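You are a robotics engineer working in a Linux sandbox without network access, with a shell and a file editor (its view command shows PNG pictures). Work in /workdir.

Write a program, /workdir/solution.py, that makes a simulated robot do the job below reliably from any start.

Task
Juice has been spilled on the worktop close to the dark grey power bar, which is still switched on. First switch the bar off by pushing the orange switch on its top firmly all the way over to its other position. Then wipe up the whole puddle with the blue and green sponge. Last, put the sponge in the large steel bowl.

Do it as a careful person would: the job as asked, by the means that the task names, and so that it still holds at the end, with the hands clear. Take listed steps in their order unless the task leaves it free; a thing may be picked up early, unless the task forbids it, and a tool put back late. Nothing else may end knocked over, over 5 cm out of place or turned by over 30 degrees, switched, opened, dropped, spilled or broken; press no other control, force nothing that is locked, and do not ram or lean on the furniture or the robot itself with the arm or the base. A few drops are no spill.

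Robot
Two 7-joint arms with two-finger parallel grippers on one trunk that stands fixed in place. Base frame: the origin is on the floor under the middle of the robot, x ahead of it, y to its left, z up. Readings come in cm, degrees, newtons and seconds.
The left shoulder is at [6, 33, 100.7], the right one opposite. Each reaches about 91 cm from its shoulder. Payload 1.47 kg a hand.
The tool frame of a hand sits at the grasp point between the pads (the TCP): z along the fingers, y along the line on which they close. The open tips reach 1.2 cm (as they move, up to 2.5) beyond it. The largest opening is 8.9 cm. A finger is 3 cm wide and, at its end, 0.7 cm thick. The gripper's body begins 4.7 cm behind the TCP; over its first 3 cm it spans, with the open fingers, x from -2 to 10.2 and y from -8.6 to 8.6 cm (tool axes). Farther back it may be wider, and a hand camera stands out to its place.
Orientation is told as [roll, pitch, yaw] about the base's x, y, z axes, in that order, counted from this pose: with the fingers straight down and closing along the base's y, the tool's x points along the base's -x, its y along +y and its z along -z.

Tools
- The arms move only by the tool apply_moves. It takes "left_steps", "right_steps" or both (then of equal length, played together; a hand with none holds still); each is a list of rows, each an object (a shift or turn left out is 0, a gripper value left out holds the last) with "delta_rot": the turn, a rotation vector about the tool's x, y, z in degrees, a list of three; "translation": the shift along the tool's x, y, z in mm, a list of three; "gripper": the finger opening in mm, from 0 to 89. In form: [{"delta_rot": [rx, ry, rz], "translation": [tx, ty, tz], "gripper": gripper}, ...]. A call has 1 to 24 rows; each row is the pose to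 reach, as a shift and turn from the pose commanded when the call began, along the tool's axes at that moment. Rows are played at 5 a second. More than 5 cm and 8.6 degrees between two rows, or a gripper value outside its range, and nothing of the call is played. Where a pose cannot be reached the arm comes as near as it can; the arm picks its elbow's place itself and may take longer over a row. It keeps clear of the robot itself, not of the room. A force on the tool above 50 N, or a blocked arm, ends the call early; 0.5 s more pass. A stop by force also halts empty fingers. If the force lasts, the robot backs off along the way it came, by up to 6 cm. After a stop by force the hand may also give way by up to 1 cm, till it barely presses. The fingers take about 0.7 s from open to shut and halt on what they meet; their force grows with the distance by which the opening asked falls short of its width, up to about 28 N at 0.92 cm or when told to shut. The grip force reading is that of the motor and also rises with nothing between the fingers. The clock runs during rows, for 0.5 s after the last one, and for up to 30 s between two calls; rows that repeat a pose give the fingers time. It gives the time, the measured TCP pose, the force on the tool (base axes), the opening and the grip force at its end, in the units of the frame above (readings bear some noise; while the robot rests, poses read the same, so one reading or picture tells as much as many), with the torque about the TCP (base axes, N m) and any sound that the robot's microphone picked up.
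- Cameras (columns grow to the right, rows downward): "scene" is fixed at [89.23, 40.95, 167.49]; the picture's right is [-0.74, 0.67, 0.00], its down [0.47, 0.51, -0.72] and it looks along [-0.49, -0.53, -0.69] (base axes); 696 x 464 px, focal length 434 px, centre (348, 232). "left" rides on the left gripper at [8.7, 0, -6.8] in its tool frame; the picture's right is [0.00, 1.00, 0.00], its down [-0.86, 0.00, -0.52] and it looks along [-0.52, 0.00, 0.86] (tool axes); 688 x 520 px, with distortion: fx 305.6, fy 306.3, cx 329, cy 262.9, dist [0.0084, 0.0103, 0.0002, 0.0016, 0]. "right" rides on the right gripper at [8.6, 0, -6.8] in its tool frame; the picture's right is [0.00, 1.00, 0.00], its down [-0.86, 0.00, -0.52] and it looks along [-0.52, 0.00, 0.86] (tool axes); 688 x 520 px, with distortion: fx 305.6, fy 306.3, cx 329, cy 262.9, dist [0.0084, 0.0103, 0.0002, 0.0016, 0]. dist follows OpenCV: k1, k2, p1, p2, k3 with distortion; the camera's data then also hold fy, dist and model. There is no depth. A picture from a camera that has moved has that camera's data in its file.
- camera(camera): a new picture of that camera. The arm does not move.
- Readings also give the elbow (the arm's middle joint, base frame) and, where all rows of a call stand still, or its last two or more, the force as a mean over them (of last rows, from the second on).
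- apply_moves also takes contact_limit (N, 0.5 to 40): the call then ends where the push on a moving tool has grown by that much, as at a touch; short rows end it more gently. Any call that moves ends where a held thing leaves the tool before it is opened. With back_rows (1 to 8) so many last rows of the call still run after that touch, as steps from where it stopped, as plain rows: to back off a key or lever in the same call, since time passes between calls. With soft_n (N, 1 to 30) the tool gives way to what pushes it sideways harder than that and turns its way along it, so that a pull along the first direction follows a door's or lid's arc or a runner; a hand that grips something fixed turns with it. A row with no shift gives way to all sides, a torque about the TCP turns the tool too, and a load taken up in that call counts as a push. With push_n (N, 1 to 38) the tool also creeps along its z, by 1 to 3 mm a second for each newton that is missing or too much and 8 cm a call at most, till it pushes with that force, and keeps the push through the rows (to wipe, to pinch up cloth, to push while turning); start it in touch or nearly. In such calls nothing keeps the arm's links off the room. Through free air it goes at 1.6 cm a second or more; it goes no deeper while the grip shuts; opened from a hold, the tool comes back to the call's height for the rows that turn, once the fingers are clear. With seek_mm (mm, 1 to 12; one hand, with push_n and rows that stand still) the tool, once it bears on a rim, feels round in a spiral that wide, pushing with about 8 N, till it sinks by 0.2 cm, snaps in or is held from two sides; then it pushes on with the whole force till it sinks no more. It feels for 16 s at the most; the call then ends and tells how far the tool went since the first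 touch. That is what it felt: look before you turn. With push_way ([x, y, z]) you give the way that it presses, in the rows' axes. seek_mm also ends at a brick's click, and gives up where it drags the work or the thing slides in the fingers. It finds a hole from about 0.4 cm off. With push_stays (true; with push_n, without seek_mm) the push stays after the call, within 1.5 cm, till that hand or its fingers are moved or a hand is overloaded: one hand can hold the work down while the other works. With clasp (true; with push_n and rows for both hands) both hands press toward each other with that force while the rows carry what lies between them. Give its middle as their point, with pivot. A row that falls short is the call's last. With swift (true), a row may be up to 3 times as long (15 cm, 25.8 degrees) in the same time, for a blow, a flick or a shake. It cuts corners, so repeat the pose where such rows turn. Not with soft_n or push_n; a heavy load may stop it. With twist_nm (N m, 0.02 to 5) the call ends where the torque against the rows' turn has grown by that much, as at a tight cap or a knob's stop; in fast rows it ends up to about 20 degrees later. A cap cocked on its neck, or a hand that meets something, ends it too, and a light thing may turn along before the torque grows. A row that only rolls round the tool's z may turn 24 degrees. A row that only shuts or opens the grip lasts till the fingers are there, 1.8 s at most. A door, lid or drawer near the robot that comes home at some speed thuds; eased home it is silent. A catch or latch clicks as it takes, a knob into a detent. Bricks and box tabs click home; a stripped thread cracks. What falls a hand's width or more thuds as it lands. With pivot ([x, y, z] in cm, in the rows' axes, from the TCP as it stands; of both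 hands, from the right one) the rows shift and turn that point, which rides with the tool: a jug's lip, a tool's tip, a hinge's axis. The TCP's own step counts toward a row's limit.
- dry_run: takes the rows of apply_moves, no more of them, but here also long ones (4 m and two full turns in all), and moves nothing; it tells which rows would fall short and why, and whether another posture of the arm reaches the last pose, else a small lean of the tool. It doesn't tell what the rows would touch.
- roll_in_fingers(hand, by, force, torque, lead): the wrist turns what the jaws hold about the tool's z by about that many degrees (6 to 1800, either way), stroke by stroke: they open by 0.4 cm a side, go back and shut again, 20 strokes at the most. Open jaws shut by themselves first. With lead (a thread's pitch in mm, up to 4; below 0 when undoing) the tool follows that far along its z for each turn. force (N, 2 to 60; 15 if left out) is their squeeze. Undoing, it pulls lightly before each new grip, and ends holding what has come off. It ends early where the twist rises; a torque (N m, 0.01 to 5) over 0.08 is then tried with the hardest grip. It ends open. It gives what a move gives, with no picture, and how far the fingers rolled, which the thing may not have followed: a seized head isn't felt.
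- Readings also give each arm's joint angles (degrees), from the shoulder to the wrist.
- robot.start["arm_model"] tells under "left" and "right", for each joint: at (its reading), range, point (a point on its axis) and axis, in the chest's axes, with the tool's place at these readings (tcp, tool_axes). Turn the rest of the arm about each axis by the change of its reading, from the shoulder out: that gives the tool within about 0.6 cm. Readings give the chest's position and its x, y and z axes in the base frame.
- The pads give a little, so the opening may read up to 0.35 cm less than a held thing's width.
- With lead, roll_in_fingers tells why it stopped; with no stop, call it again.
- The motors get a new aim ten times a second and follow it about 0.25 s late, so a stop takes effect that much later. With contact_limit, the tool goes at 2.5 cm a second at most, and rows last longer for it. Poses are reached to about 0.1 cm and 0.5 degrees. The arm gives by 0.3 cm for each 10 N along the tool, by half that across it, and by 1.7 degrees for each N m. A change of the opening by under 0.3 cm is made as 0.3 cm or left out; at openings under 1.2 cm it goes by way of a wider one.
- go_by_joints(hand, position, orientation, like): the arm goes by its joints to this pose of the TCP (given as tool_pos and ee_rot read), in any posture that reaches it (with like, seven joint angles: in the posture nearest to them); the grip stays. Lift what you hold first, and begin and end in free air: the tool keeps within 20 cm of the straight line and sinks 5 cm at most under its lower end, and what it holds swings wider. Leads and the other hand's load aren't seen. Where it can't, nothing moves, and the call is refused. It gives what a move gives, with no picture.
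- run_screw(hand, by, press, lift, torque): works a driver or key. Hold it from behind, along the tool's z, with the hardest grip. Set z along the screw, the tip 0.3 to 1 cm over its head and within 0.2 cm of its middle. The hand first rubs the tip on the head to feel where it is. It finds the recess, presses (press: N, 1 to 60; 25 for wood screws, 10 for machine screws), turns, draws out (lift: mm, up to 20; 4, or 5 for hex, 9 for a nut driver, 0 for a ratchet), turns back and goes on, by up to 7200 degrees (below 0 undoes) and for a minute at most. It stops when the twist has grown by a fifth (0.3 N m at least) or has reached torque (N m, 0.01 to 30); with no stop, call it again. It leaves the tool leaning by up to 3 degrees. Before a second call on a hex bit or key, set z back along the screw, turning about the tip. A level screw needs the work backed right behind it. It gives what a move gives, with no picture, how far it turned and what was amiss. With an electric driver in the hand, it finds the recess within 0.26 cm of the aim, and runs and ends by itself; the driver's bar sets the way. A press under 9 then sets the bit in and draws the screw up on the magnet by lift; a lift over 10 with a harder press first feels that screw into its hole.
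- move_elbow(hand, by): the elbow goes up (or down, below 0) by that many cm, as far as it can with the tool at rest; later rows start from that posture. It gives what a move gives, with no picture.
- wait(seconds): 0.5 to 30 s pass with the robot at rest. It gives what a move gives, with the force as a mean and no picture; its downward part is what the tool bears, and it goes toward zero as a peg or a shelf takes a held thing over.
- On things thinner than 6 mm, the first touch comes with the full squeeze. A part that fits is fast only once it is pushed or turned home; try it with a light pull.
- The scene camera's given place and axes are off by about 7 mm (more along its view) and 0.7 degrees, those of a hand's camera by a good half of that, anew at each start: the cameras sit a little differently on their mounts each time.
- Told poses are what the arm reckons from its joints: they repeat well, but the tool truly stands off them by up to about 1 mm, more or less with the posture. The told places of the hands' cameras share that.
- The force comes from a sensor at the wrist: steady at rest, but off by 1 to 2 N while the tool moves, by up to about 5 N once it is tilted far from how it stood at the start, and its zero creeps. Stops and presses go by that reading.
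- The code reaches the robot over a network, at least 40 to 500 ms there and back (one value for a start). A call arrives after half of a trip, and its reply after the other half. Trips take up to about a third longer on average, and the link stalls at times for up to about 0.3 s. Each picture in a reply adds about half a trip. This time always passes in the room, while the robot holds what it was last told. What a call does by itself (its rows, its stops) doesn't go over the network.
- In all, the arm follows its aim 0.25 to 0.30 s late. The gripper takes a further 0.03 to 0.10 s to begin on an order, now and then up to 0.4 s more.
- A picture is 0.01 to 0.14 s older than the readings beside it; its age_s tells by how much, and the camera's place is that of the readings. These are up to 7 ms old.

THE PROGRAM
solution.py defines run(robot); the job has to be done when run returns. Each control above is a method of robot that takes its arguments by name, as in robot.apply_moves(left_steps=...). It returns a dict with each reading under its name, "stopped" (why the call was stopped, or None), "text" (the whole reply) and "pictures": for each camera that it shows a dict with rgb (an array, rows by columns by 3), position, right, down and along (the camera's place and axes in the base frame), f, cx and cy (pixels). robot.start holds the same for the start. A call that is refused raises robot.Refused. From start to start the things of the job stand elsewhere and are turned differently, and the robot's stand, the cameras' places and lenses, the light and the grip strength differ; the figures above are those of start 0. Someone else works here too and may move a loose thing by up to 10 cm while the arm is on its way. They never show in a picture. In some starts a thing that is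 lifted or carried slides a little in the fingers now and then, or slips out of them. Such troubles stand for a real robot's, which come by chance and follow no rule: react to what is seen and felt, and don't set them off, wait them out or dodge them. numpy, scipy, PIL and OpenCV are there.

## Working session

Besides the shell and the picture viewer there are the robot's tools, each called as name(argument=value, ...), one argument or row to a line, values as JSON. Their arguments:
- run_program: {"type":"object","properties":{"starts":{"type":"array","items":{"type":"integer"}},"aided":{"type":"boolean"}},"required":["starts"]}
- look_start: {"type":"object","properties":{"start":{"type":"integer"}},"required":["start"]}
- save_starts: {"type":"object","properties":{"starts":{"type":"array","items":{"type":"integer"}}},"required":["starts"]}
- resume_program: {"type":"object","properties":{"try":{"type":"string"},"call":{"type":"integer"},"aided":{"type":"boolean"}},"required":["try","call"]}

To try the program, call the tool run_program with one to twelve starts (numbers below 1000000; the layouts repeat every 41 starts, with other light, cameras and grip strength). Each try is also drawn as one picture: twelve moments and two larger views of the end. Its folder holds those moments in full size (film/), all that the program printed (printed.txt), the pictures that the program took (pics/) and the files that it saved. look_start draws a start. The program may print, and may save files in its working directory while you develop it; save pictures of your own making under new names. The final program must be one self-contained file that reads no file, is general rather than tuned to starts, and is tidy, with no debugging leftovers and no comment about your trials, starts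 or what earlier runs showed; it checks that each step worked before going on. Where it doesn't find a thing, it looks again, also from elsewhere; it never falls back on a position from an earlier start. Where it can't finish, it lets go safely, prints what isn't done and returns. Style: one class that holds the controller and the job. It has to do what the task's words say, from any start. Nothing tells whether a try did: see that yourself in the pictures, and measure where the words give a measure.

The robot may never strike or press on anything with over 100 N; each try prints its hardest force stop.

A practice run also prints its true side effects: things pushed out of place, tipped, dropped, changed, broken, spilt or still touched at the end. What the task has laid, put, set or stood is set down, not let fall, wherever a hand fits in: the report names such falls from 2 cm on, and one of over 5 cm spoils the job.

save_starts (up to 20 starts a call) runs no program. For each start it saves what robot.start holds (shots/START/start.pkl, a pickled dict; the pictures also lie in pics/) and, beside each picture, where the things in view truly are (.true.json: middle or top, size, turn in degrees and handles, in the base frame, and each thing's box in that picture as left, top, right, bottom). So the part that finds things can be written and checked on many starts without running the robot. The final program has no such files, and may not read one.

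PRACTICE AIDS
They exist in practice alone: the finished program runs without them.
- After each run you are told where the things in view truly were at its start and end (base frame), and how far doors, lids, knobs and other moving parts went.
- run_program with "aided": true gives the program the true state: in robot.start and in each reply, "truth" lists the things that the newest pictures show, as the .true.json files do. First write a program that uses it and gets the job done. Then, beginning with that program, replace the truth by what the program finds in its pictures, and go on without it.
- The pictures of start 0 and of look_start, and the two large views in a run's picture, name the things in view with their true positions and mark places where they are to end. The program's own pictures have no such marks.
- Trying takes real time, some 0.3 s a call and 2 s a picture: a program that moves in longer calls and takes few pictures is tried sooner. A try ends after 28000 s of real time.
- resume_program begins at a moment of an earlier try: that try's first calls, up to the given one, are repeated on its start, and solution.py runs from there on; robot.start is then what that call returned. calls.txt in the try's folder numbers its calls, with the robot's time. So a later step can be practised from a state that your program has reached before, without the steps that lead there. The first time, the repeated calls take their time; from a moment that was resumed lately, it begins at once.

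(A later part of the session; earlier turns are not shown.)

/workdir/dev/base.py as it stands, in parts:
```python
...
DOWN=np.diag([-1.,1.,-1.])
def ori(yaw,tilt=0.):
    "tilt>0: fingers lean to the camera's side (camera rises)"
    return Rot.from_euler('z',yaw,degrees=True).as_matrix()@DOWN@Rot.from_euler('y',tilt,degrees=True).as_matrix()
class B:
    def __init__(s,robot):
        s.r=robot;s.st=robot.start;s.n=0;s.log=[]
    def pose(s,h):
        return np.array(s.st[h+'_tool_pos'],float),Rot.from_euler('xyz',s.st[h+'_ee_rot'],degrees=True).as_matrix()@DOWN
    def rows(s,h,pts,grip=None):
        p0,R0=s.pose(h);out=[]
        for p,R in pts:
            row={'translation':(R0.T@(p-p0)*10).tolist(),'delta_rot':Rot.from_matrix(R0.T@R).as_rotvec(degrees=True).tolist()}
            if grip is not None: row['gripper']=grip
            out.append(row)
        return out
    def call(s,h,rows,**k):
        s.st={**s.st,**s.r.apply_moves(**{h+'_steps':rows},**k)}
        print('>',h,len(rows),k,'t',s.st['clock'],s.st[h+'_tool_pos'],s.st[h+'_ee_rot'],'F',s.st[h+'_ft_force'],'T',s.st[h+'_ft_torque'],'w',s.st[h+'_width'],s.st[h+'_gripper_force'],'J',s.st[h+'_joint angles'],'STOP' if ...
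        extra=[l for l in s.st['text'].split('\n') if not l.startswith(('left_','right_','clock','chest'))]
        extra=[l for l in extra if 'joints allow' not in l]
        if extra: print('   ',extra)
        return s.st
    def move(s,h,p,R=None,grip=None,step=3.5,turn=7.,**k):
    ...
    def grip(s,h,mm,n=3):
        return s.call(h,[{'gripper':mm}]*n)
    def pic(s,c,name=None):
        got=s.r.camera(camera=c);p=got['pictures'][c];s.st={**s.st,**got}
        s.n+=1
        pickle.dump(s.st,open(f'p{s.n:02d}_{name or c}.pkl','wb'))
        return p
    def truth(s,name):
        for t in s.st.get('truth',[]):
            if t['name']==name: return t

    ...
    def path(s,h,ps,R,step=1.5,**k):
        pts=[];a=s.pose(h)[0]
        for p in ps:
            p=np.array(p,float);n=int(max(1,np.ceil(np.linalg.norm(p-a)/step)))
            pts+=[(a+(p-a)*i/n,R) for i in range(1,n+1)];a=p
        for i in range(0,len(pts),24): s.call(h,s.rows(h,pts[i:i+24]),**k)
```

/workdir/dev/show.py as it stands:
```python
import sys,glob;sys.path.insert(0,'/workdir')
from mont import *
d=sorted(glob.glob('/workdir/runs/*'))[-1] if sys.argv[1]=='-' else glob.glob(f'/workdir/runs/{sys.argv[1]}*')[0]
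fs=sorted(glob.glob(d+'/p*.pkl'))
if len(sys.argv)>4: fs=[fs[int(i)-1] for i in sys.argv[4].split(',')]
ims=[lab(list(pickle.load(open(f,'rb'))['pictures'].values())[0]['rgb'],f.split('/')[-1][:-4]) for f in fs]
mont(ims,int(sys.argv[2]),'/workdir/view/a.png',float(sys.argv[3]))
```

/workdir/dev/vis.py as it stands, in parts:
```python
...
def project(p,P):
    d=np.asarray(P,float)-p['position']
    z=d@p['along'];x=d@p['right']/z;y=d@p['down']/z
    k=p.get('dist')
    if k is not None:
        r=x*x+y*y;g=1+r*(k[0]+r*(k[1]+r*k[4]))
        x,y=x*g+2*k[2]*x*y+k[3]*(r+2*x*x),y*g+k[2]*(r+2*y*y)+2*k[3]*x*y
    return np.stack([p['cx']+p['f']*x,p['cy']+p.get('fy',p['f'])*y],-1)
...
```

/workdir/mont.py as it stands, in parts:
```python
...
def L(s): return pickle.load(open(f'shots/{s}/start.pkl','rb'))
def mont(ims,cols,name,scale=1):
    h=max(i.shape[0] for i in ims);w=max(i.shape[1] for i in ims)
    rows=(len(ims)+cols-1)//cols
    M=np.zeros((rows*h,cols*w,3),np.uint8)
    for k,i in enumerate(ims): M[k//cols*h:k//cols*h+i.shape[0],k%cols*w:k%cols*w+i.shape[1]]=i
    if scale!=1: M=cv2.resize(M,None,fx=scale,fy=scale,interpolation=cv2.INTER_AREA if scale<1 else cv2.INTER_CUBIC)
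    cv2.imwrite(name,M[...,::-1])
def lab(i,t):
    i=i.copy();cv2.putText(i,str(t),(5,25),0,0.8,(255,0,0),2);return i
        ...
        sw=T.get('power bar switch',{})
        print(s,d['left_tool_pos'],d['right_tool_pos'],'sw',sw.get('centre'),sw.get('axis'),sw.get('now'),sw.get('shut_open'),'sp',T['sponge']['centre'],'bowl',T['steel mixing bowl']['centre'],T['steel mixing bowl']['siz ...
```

View /workdir/view/a.png

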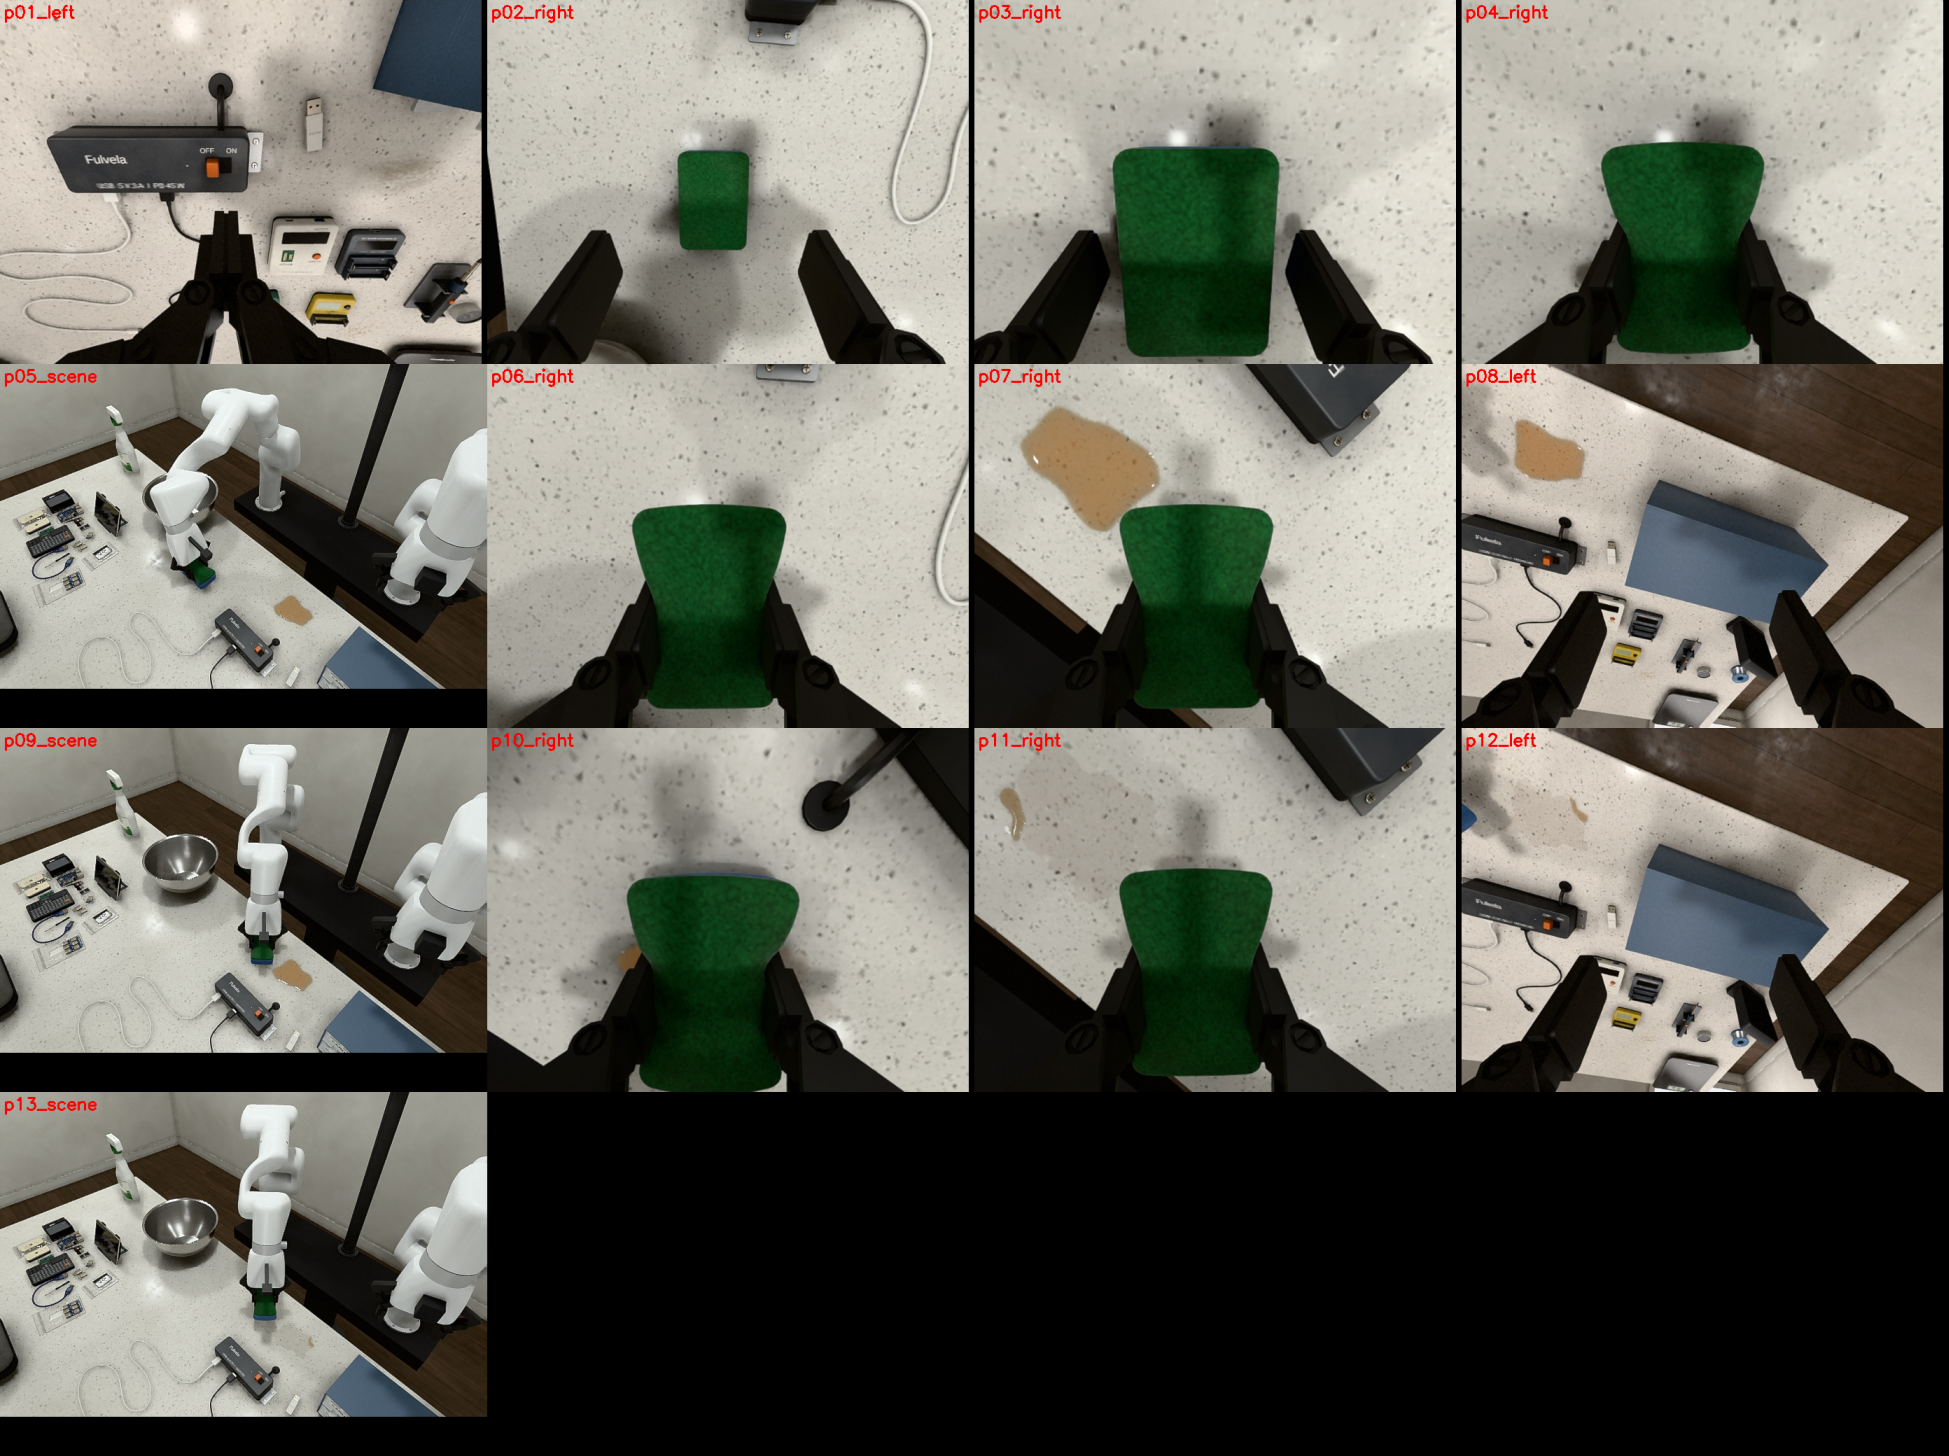

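```bash
cd /workdir; python3 - <<'E'
s=open('dev/base.py').read()
s=s.replace("s.n=0;s.log=[]","s.n=0;s.cmd={h:s.meas(h) for h in ('left','right')}")
s=s.replace("    def pose(s,h):\n","    def pose(s,h): return s.cmd[h]\n    def meas(s,h):\n")
s=s.replace("        print('>',h","""        p0,R0=s.cmd[h];l=rows[-1]
        s.cmd[h]=(p0+R0@np.array(l.get('translation',[0,0,0]))/10,R0@Rot.from_rotvec(l.get('delta_rot',[0,0,0]),degrees=True).as_matrix())
        print('  err',np.round(s.meas(h)[0]-s.cmd[h][0],2),end=' ')
        if s.st['stopped'] or 'push_n' in k: s.cmd[h]=s.meas(h)
        print('>',h""")
open('dev/base.py','w').write(s)
E
cat > dev/e3.py <<'E'
def run(robot):
    b=B(robot)
    sw=np.array(b.truth('power bar switch')['centre'])
    t=b.truth('sponge');sp=np.array(t['centre']);bo=np.array(b.truth('steel mixing bowl')['centre'])
    b.move('left',[33,20,114],ori(0,-59))
    b.move('right',[55,-5,120],ori(0))
    b.move('right',[56,6,102],ori(0));b.pic('left')
    b.move('right',[56,6,102],ori(-90));b.pic('left')
    b.move('right',[56,6,102],ori(-180));b.pic('left')
    b.grip('right',45);b.pic('left')
    b.grip('right',0);b.pic('left')
    b.move('right',[56,6,102],ori(-90));b.pic('left')
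    b.move('right',[56,0,104],ori(-180),grip=45)
    b.move('left',[35,25,120],ori(0,0))
    b.move('left',[45,34,118],ori(0,0))
    # drag
    b.move('right',[sp[0],sp[1],97],ori(-176))
    b.move('right',[sp[0],sp[1],92],ori(-176),step=0.25,contact_limit=2)
    z=b.meas('right')[0][2]
    for d in (0.2,0.4,0.6): b.move('right',[sp[0],sp[1],z-d],ori(-176))
    b.pic('right')
    for k in range(1,5): b.move('right',[sp[0]-1*k,sp[1]-1.5*k,z-0.6],ori(-176),step=0.6)
    b.pic('right')
    b.move('right',[sp[0]-4,sp[1]-6,z-0.6],ori(-150),turn=3);b.pic('right')
    b.move('right',[sp[0]-4,sp[1]-6,104],ori(-150),step=1);b.pic('right');print(b.truth('sponge'))
    b.move('right',[bo[0]+8,bo[1],116],ori(0));b.pic('right')
    b.move('right',[bo[0],bo[1],116],ori(-90,20));b.pic('right')
    b.move('right',[bo[0],bo[1],116],ori(-180,20));b.pic('right')
E
cat dev/base.py dev/e3.py > solution.py
```

```text
(no output)
```

run_program(
  starts=[3],
  aided=true,
)

```text
start 3: the program ran to its end; ended at 60 s after 38 calls; force stops 0; side effects: sponge was laid on the spill, not wiped over it; picture: runs/006_start3/film.png
truly, at the start (base frame, cm): power bar switch middle [60.3, 10.3, 93.9], slid to 1.0 (shut 0.0, open 1.0); sponge middle [53.7, 0.1, 91.6]; steel mixing bowl middle [47.6, -30.4, 96.2], turned 16.0 degrees; cards drawer middle [48.5, 27.7, 97.5], slid to 0.0 (shut 0.0, open 10.0)
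truly, at the end (base frame, cm): power bar switch middle [60.3, 10.3, 93.9], slid to 1.0 (shut 0.0, open 1.0); sponge middle [50.8, -4.8, 91.6]; steel mixing bowl middle [47.1, -39.4, 96.2], turned 15.0 degrees; boards drawer middle [48.5, 36.0, 97.5], slid to 0.0 (shut 0.0, open 10.0); cards drawer middle [48.5, 27.7, 97.5], slid to 0.0 (shut 0.0, open 10.0); parts chest middle [48.0, 36.0, 95.6], turned 90.0 degrees; cells drawer middle [48.5, 44.3, 97.5], slid to 0.0 (shut 0.0, open 10.0); heat sinks drawer middle [48.5, 36.0, 92.0], slid to 0.0 (shut 0.0, open 10.0); headers drawer middle [48.5, 27.7, 92.0], slid to 0.0 (shut 0.0, open 10.0); sticks drawer middle [48.5, 44.3, 92.0], slid to 0.0 (shut 0.0, open 10.0); system master stick middle [57.6, 18.7, 90.4], turned 102.0 degrees; monitor standby button middle [64.5, -54.1, 95.8], slid to -0.0 (shut 0.0, open 0.1); fan rotor middle [68.4, 53.3, 96.0], turned to -0.0 degrees (shut -10000000.0, open 10000000.0); fume fan middle [69.0, 53.0, 95.3], turned 65.0 degrees; cell charger middle [75.0, 29.5, 91.1], turned 90.0 degrees; pin header middle [74.2, -48.3, 90.3], turned 96.0 degrees
truly, parts that move: power bar switch slides from 0 (shut) to 10 (open) mm: 10 at the start, 10 to 10 on the way, 10 at the end; cards drawer slides from 0 (shut) to 100 (open) mm: 0 at the start, 0 to 0 on the way, 0 at the end; boards drawer slides from 0 (shut) to 100 (open) mm: 0 at the start, 0 to 0 on the way, 0 at the end; headers drawer slides from 0 (shut) to 100 (open) mm: 0 at the start, 0 to 0 on the way, 0 at the end; heat sinks drawer slides from 0 (shut) to 100 (open) mm: 0 at the start, 0 to 0 on the way, 0 at the end; cells drawer slides from 0 (shut) to 100 (open) mm: 0 at the start, 0 to 0 on the way, 0 at the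 end; sticks drawer slides from 0 (shut) to 100 (open) mm: 0 at the start, 0 to 0 on the way, 0 at the end; fan rotor turns from -1e+07 (shut) to 1e+07 (open) degrees: -0 at the start, -0 to -0 on the way, -0 at the end
e tool changed by as much as was asked; the commanded pose now lies on the row's line, as far along as the tool got"]
  err [-0.17  0.02  0.12] > right 1 {} t 33.3 [53.53, 0.12, 95.35] [0.0, -0.5, -175.6] F [-4.8, -0.8, 3.8] T [-0.05, 0.12, -0.02] w 4.52 0.1 J [63.1, 26.0, -35.5, 89.7, 16.0, 69.9, 20.3] 
  err [-0.18  0.05  0.23] > right 1 {} t 34.1 [53.52, 0.15, 95.26] [-0.1, -0.5, -175.6] F [-4.5, -0.8, 4.7] T [-0.08, 0.12, -0.04] w 4.52 0.2 J [63.1, 26.0, -35.5, 89.8, 16.0, 69.6, 20.3] 
  err [-0.15  0.05  0.32] > right 1 {} t 34.9 [53.55, 0.15, 95.15] [-0.1, -0.4, -175.6] F [-5.0, -0.9, 6.3] T [-0.09, 0.07, -0.04] w 4.52 0.4 J [63.1, 26.0, -35.4, 90.0, 16.1, 69.4, 20.3] 
  err [0.07 0.21 0.31] > right 4 {} t 36.5 [52.77, -1.19, 95.14] [-0.4, 0.0, -175.5] F [0.2, 3.1, 4.7] T [0.0, 0.0, 0.01] w 4.56 1.5 J [64.2, 22.5, -36.0, 94.8, 14.5, 67.1, 20.1] 
  err [0.1  0.15 0.35] > right 4 {} t 38.0 [51.8, -2.75, 95.18] [-0.3, 0.1, -175.5] F [1.1, 2.2, 4.5] T [0.05, -0.02, 0.01] w 4.52 0.7 J [65.3, 18.9, -36.7, 99.5, 12.6, 65.5, 20.4] 
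  err [0.18 0.16 0.36] > right 4 {} t 39.4 [50.88, -4.24, 95.19] [-0.3, 0.1, -175.6] F [1.5, 2.2, 4.7] T [0.04, -0.01, 0.01] w 4.52 0.8 J [66.1, 15.4, -37.3, 103.8, 10.6, 64.0, 20.8] 
  err [0.16 0.2  0.35] > right 4 {} t 40.8 [49.86, -5.7, 95.18] [-0.4, 0.1, -175.6] F [1.5, 1.7, 4.0] T [0.07, -0.04, 0.0] w 4.52 1.2 J [66.9, 11.7, -37.8, 107.9, 8.4, 62.8, 21.4] 
  err [0.11 0.03 0.37] > right 9 {} t 43.4 [49.81, -5.87, 95.2] [-0.1, 0.0, -150.0] F [0.2, 1.0, 4.7] T [-0.07, 0.03, -0.07] w 4.52 0.6 J [63.6, 11.2, -34.3, 107.9, 7.2, 62.9, -3.4] 
  err [0.05 0.   0.1 ] > right 10 {} t 46.3 [49.75, -5.9, 104.1] [-0.1, -0.2, -149.9] F [0.0, 0.4, 0.1] T [-0.07, 0.0, -0.01] w 4.48 0.1 J [62.6, 8.3, -33.5, 96.2, 4.8, 77.1, -1.7] 
{'name': 'sponge', 'centre': [50.8, -4.8, 91.6], 'corners': [[46.1, -2.3, 92.9], [50.3, -10.2, 91.7], [55.6, -7.4, 90.3], [51.4, 0.5, 90.3]], 'top_z': 93.2}
  err [0.13 0.   0.01] > right 22 {} t 53.2 [55.73, -30.4, 116.01] [0.1, 0.1, 0.2] F [-0.1, 0.2, -0.1] T [-0.04, -0.02, 0.0] w 4.48 0.0 J [-56.4, 38.2, 98.5, 72.9, -40.1, 108.6, -150.9] 
  err [ 0.14 -0.04  0.02] > right 14 {} t 56.8 [47.74, -30.44, 116.02] [-0.3, 19.9, -90.0] F [0.2, 0.4, -0.6] T [-0.05, 0.03, 0.01] w 4.48 0.1 J [-100.3, 32.4, 117.7, 97.0, -9.5, 92.4, -71.3] 
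  err [0.21 0.   0.05] > right 13 {} t 60.2 [47.81, -30.4, 116.05] [0.0, 19.7, -180.0] F [0.0, 0.3, 0.0] T [-0.02, 0.0, 0.0] w 4.48 0.0 J [-139.2, 29.4, 154.0, 115.6, -18.6, 72.5, 18.4]
```

```bash
cd /workdir; head -18 runs/006_start3/printed.txt | cut -c1-200; python3 dev/show.py - 4 0.6 7,8,9,10,11,12,13; python3 - <<'E'
import sys;sys.path.insert(0,'dev')
from mont import *;from vis import *
from base import *
ims=[]
for n,ax in [(1,1),(2,0),(4,1),(5,1),(6,0)]:
    d=pickle.load(open(f'runs/006_start3/p{n:02d}_left.pkl','rb'));p=d['pictures']['left']
    t=np.array(d['right_tool_pos']);R=Rot.from_euler('xyz',d['right_ee_rot'],degrees=True).as_matrix()@DOWN
    res=0.06
    Z,U=np.meshgrid(np.arange(-26,4,res),np.arange(-13,15,res),indexing='ij')
    P=t+U[...,None]*R[:,ax]+Z[...,None]*R[:,2]
    uv=project(p,P).astype(np.float32);o=cv2.remap(p['rgb'],uv[...,0],uv[...,1],cv2.INTER_CUBIC)
    o=(255*(o/255.)**0.7).astype(np.uint8)
    for u in range(-13,15):
        for z in range(-26,4):
            c=(int((u+13)/res),int((z+26)/res));cv2.circle(o,c,1,(255,0,0) if u%5==0 or z%5==0 else (0,200,255),-1)
            if u%5==0 and z%5==0: cv2.putText(o,f'{u},{z}',c,0,0.35,(255,0,255),1)
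    ims.append(lab(o,f'{n} '+'xy'[ax]))
mont(ims,3,'view/b.png')
E
```

```text
  err [-0.03  0.03  0.04] > left 9 {} t 2.4 [32.97, 20.03, 114.04] [-0.2, -59.1, 0.4] F [0.1, 0.4, 0.1] T [-0.04, 0.02, -0.05] w 8.88 0.0 J [39.1, -73.9, 6.9, 160.9, -39.6, 52.1, -122.6] 
  err [-1.46 -0.62  0.37] > right 9 {} t 5.0 [53.54, -5.62, 120.37] [0.0, 0.1, 0.0] F [0.2, 0.1, -0.5] T [-0.03, 0.03, -0.01] w 8.88 0.0 J [32.2, 39.3, -11.1, 18.2, 8.4, 122.7, -151.9] 
    ['right hand out of reach, approached as far as the arm can: row 9 (row 9: the arm is stretched; short by 1.6 cm and 0.0 degrees)']
  err [-1.5  -0.58  0.5 ] > right 7 {} t 7.2 [54.5, 5.42, 102.5] [0.0, 0.0, 0.0] F [0.1, 0.2, 0.4] T [-0.03, 0.01, 0.0] w 8.88 0.1 J [43.3, 30.7, -7.6, 65.8, 3.9, 83.7, -143.7] 
  err [-1.5  -0.54  0.46] > right 13 {} t 10.6 [54.5, 5.46, 102.46] [0.0, 0.1, -90.0] F [0.2, 0.1, -0.1] T [-0.01, 0.04, 0.0] w 8.88 0.1 J [50.2, 31.5, -18.4, 65.9, 9.6, 83.9, -56.6] 
  err [-1.45 -0.56  0.38] > right 13 {} t 14.0 [54.55, 5.44, 102.38] [-0.1, 0.1, 179.8] F [-0.4, 0.4, 0.0] T [-0.07, -0.05, 0.01] w 8.88 0.1 J [60.3, 34.2, -35.0, 65.8, 19.0, 85.2, 28.9] 
  err [-1.45 -0.59  0.44] > right 3 {} t 15.8 [54.55, 5.41, 102.44] [-0.1, 0.1, 179.9] F [-0.1, 0.5, 0.1] T [-0.08, -0.01, 0.0] w 4.48 0.0 J [60.2, 34.2, -34.9, 65.7, 18.9, 85.3, 28.7] 
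  err [-1.46 -0.59  0.44] > right 3 {} t 17.6 [54.54, 5.41, 102.44] [-0.1, 0.1, 179.9] F [0.1, 0.3, -0.2] T [-0.06, 0.03, 0.0] w 0.0 21.2 J [60.2, 34.2, -34.9, 65.7, 18.9, 85.3, 28.7] 
  err [-1.48 -0.51  0.46] > right 13 {} t 20.9 [54.52, 5.49, 102.46] [0.0, 0.1, -89.8] F [0.2, 0.5, 0.1] T [-0.09, 0.04, -0.01] w 0.0 21.2 J [51.5, 31.7, -20.4, 66.0, 10.7, 84.0, -57.3] 
  err [-1.49 -0.6   0.42] > right 13 {} t 24.3 [54.51, -0.6, 104.42] [-0.1, 0.0, 180.0] F [0.0, 0.2, -0.1] T [-0.02, 0.0, -0.01] w 4.48 0.1 J [60.0, 25.4, -36.2, 75.5, 14.9, 83.7, 24.9] 
  err [-0.09  0.    0.01] > left 9 {} t 26.8 [34.91, 25.0, 120.01] [-0.1, 0.0, 0.2] F [0.2, 0.4, -0.4] T [-0.07, 0.03, 0.0] w 8.88 0.1 J [47.2, -30.5, -19.2, 103.9, -9.9, 104.9, -151.9] 
  err [-0.02  0.11  0.01] > left 4 {} t 28.4 [44.98, 34.11, 118.01] [0.0, 0.0, 0.2] F [0.0, 0.2, 0.0] T [-0.05, -0.01, 0.0] w 8.88 0.1 J [45.8, -17.4, -37.1, 95.1, -10.5, 98.8, -171.3] 
  err [-1.48 -0.61  0.44] > right 3 {} t 29.8 [52.22, -0.51, 97.44] [-0.2, 0.2, -176.1] F [-0.1, 0.3, -0.1] T [-0.06, 0.0, 0.0] w 4.48 0.1 J [63.8, 21.1, -34.5, 92.5, 12.6, 70.1, 23.0] 
  err [-1.46 -0.56  3.43] > right 20 {'contact_limit': 2} t 32.4 [52.24, -0.46, 95.43] [-0.2, 0.2, -176.2] F [0.0, 0.2, 1.6] T [-0.02, 0.03, 0.0] w 4.48 0.0 J [65.6, 22.3, -36.4, 94.7, 14.2, 67.4, 21.
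    ["stopped in row 10 (right hand): the force on the tool changed by as much as was asked; the commanded pose now lies on the row's line, as far along as the tool got"]
  err [-0.17  0.02  0.12] > right 1 {} t 33.3 [53.53, 0.12, 95.35] [0.0, -0.5, -175.6] F [-4.8, -0.8, 3.8] T [-0.05, 0.12, -0.02] w 4.52 0.1 J [63.1, 26.0, -35.5, 89.7, 16.0, 69.9, 20.3] 
  err [-0.18  0.05  0.23] > right 1 {} t 34.1 [53.52, 0.15, 95.26] [-0.1, -0.5, -175.6] F [-4.5, -0.8, 4.7] T [-0.08, 0.12, -0.04] w 4.52 0.2 J [63.1, 26.0, -35.5, 89.8, 16.0, 69.6, 20.3] 
  err [-0.15  0.05  0.32] > right 1 {} t 34.9 [53.55, 0.15, 95.15] [-0.1, -0.4, -175.6] F [-5.0, -0.9, 6.3] T [-0.09, 0.07, -0.04] w 4.52 0.4 J [63.1, 26.0, -35.4, 90.0, 16.1, 69.4, 20.3] 
```

View /workdir/view/a.png

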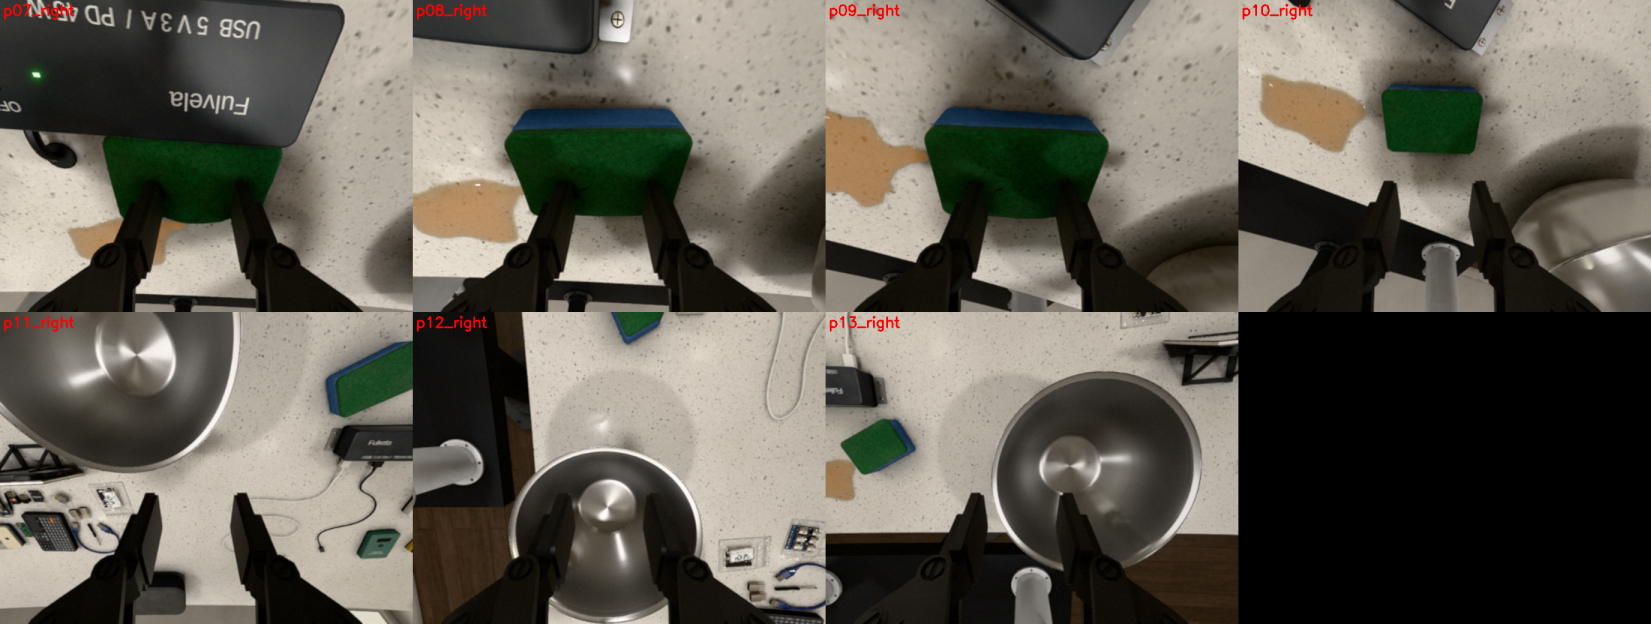

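View /workdir/view/b.png

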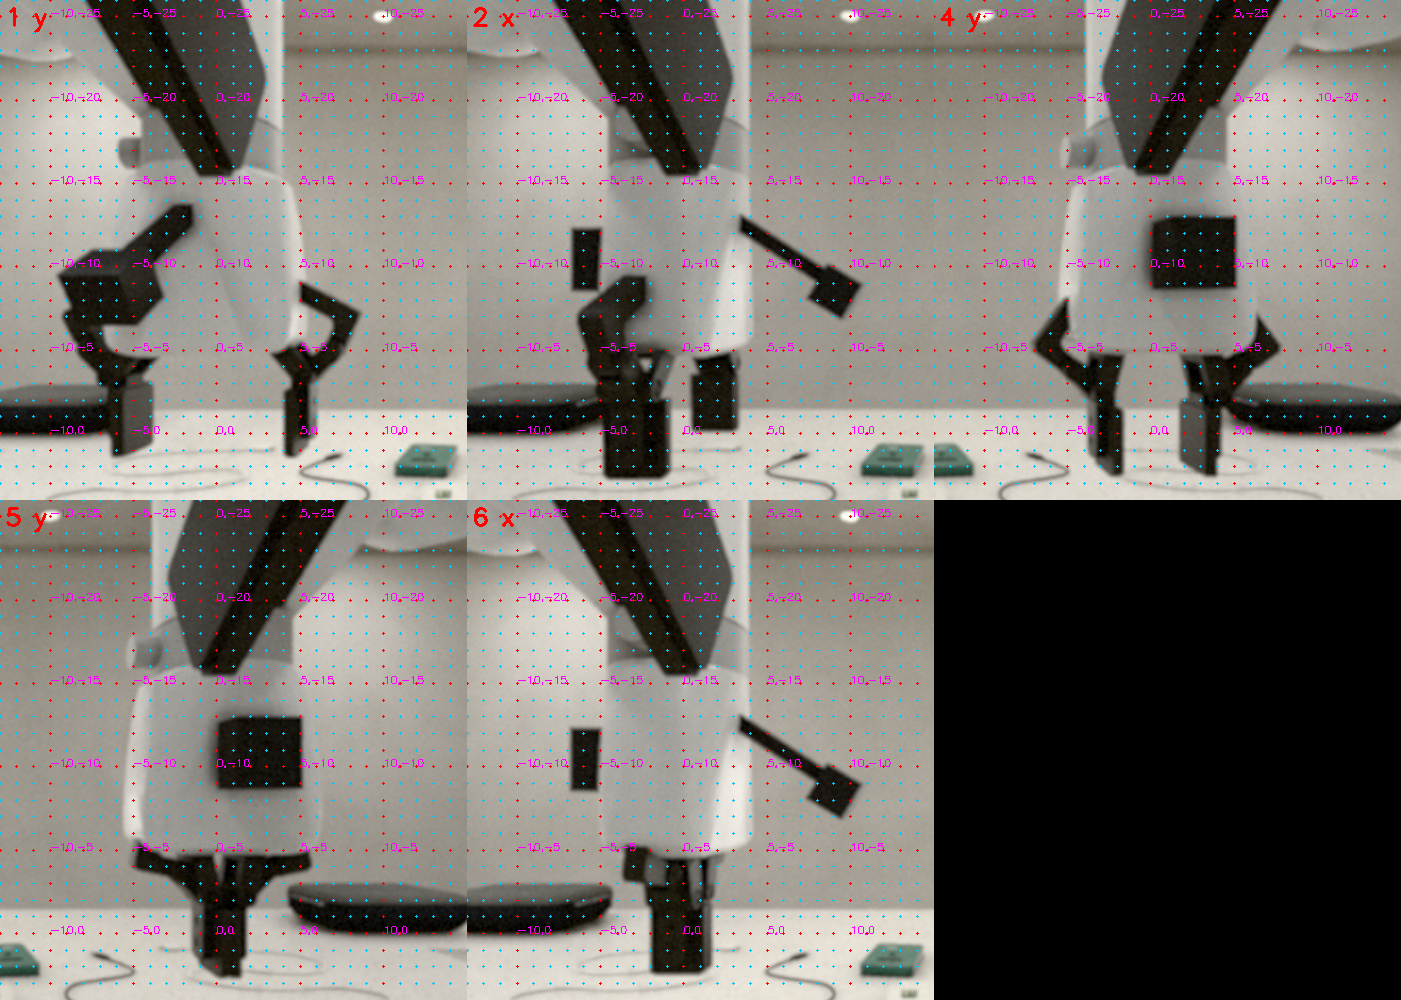

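```bash
cd /workdir; cat > dev/cs.py <<'E'
import sys;sys.path.insert(0,'dev');sys.path.insert(0,'.')
from mont import *;from vis import *
S=list(range(20))+list(range(21,31))
def truth(s):
    T={}
    for c in ['scene','left','right']:
        for t in json.load(open(f'shots/{s}/pics/000_{c}.true.json'))['things']: T[t['name']]=t
    return T
if __name__=='__main__':
    out={}
    for s in S:
        d=L(s);T=truth(s);sw=np.array(T['power bar switch']['centre']);sp=np.array(T['sponge']['centre'])
        for c,p in d['pictures'].items():
            im=cv2.GaussianBlur(p['rgb'].astype(np.float32),(0,0),0.8)
            v=im.sum(-1);w=np.median(im[v>=np.percentile(v,65)],0);n=(im+4)/(w+4)
            for name,P in dict(green=sp+[0,0,1.6],puddle=sw+[-16,-3.5,-3.9],bar=sw+[0,-6,-0.5],teal=sw+[26,3.5,-2.2],chest=sw+[-12,22,7.3],table=sw+[-23,-3,-3.9],switch=sw+[0,0,0.3]).items():
                u,vv=np.round(project(p,P)).astype(int)
                if 6<u<im.shape[1]-7 and 6<vv<im.shape[0]-7:
                    a=n[vv-2:vv+3,u-2:u+3].reshape(-1,3)
                    if name=='switch':
                        a=n[vv-6:vv+7,u-6:u+7].reshape(-1,3);a=a[[np.argmax(a[:,0]-a[:,2])]]
                    a=np.median(a,0);out.setdefault(name,[]).append([a.max(),np.log(a[0]/a[1]),np.log(a[2]/a[1])])
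            out.setdefault('white',[]).append([w[1],np.log(w[0]/w[1]),np.log(w[2]/w[1])])
    for k,a in out.items(): print(k,len(a));print(np.round(np.percentile(a,[2,15,50,85,98],axis=0).T,2))
    ims=[]
    for s,c in [(3,'left'),(4,'left'),(9,'left'),(16,'scene'),(27,'scene'),(11,'scene')]:
        p=L(s)['pictures'][c];bo=np.array(truth(s)['steel mixing bowl']['centre']);k=3
        im=cv2.resize(p['rgb'],None,fx=k,fy=k,interpolation=cv2.INTER_CUBIC)
        a=np.linspace(0,2*np.pi,90)
        for h,r in [(0.2,4.8),(1.5,7),(3,8.6),(5,10.1),(7.5,11.3),(10,12.1),(12.5,13)]:
            for u in project(p,np.c_[bo[0]+r*np.cos(a),bo[1]+r*np.sin(a),0*a+90+h]): cv2.circle(im,tuple(np.round((u+.5)*k-.5).astype(int)),1,(255,0,0),-1)
        u,v=(project(p,bo)*k).astype(int);u=np.clip(u,300,im.shape[1]-300)
        ims.append(im[v-280:v+250,u-300:u+300])
    mont(ims,3,'view/a.png',0.9)
E
python3 dev/cs.py
```

```text
green 88
[[ 0.11  0.41  0.43  0.46  0.48]
 [-1.23 -1.09 -0.94 -0.75 -0.06]
 [-0.83 -0.69 -0.62 -0.53 -0.41]]
puddle 89
[[ 0.81  0.83  0.85  0.88  0.92]
 [ 0.18  0.2   0.21  0.22  0.22]
 [-0.35 -0.32 -0.3  -0.29 -0.26]]
bar 90
[[ 0.05  0.27  0.36  0.46  0.53]
 [-0.09 -0.07 -0.04 -0.02  0.2 ]
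 [-0.61  0.01  0.05  0.07  0.09]]
chest 63
[[ 0.06  0.51  0.63  0.67  0.73]
 [-0.27 -0.25 -0.21 -0.16  0.23]
 [-0.48  0.17  0.21  0.23  0.24]]
table 89
[[ 0.91  1.    1.05  1.09  1.14]
 [-0.01 -0.    0.    0.    0.01]
 [-0.01 -0.    0.    0.01  0.01]]
switch 90
[[ 0.07  0.14  1.02  1.07  1.13]
 [ 0.12  0.28  0.57  0.62  0.65]
 [-0.94 -0.8  -0.59 -0.34 -0.19]]
white 90
[[ 1.6160e+02  1.7758e+02  1.9354e+02  2.1354e+02  2.3811e+02]
 [-3.0000e-02  0.0000e+00  3.0000e-02  6.0000e-02  9.0000e-02]
 [-1.3000e-01 -9.0000e-02 -6.0000e-02 -5.0000e-02 -1.0000e-02]]
teal 69
[[ 0.07  0.11  0.49  0.56  0.63]
 [-0.53 -0.46 -0.31  0.16  0.25]
 [-0.72 -0.39 -0.11 -0.06 -0.01]]
```

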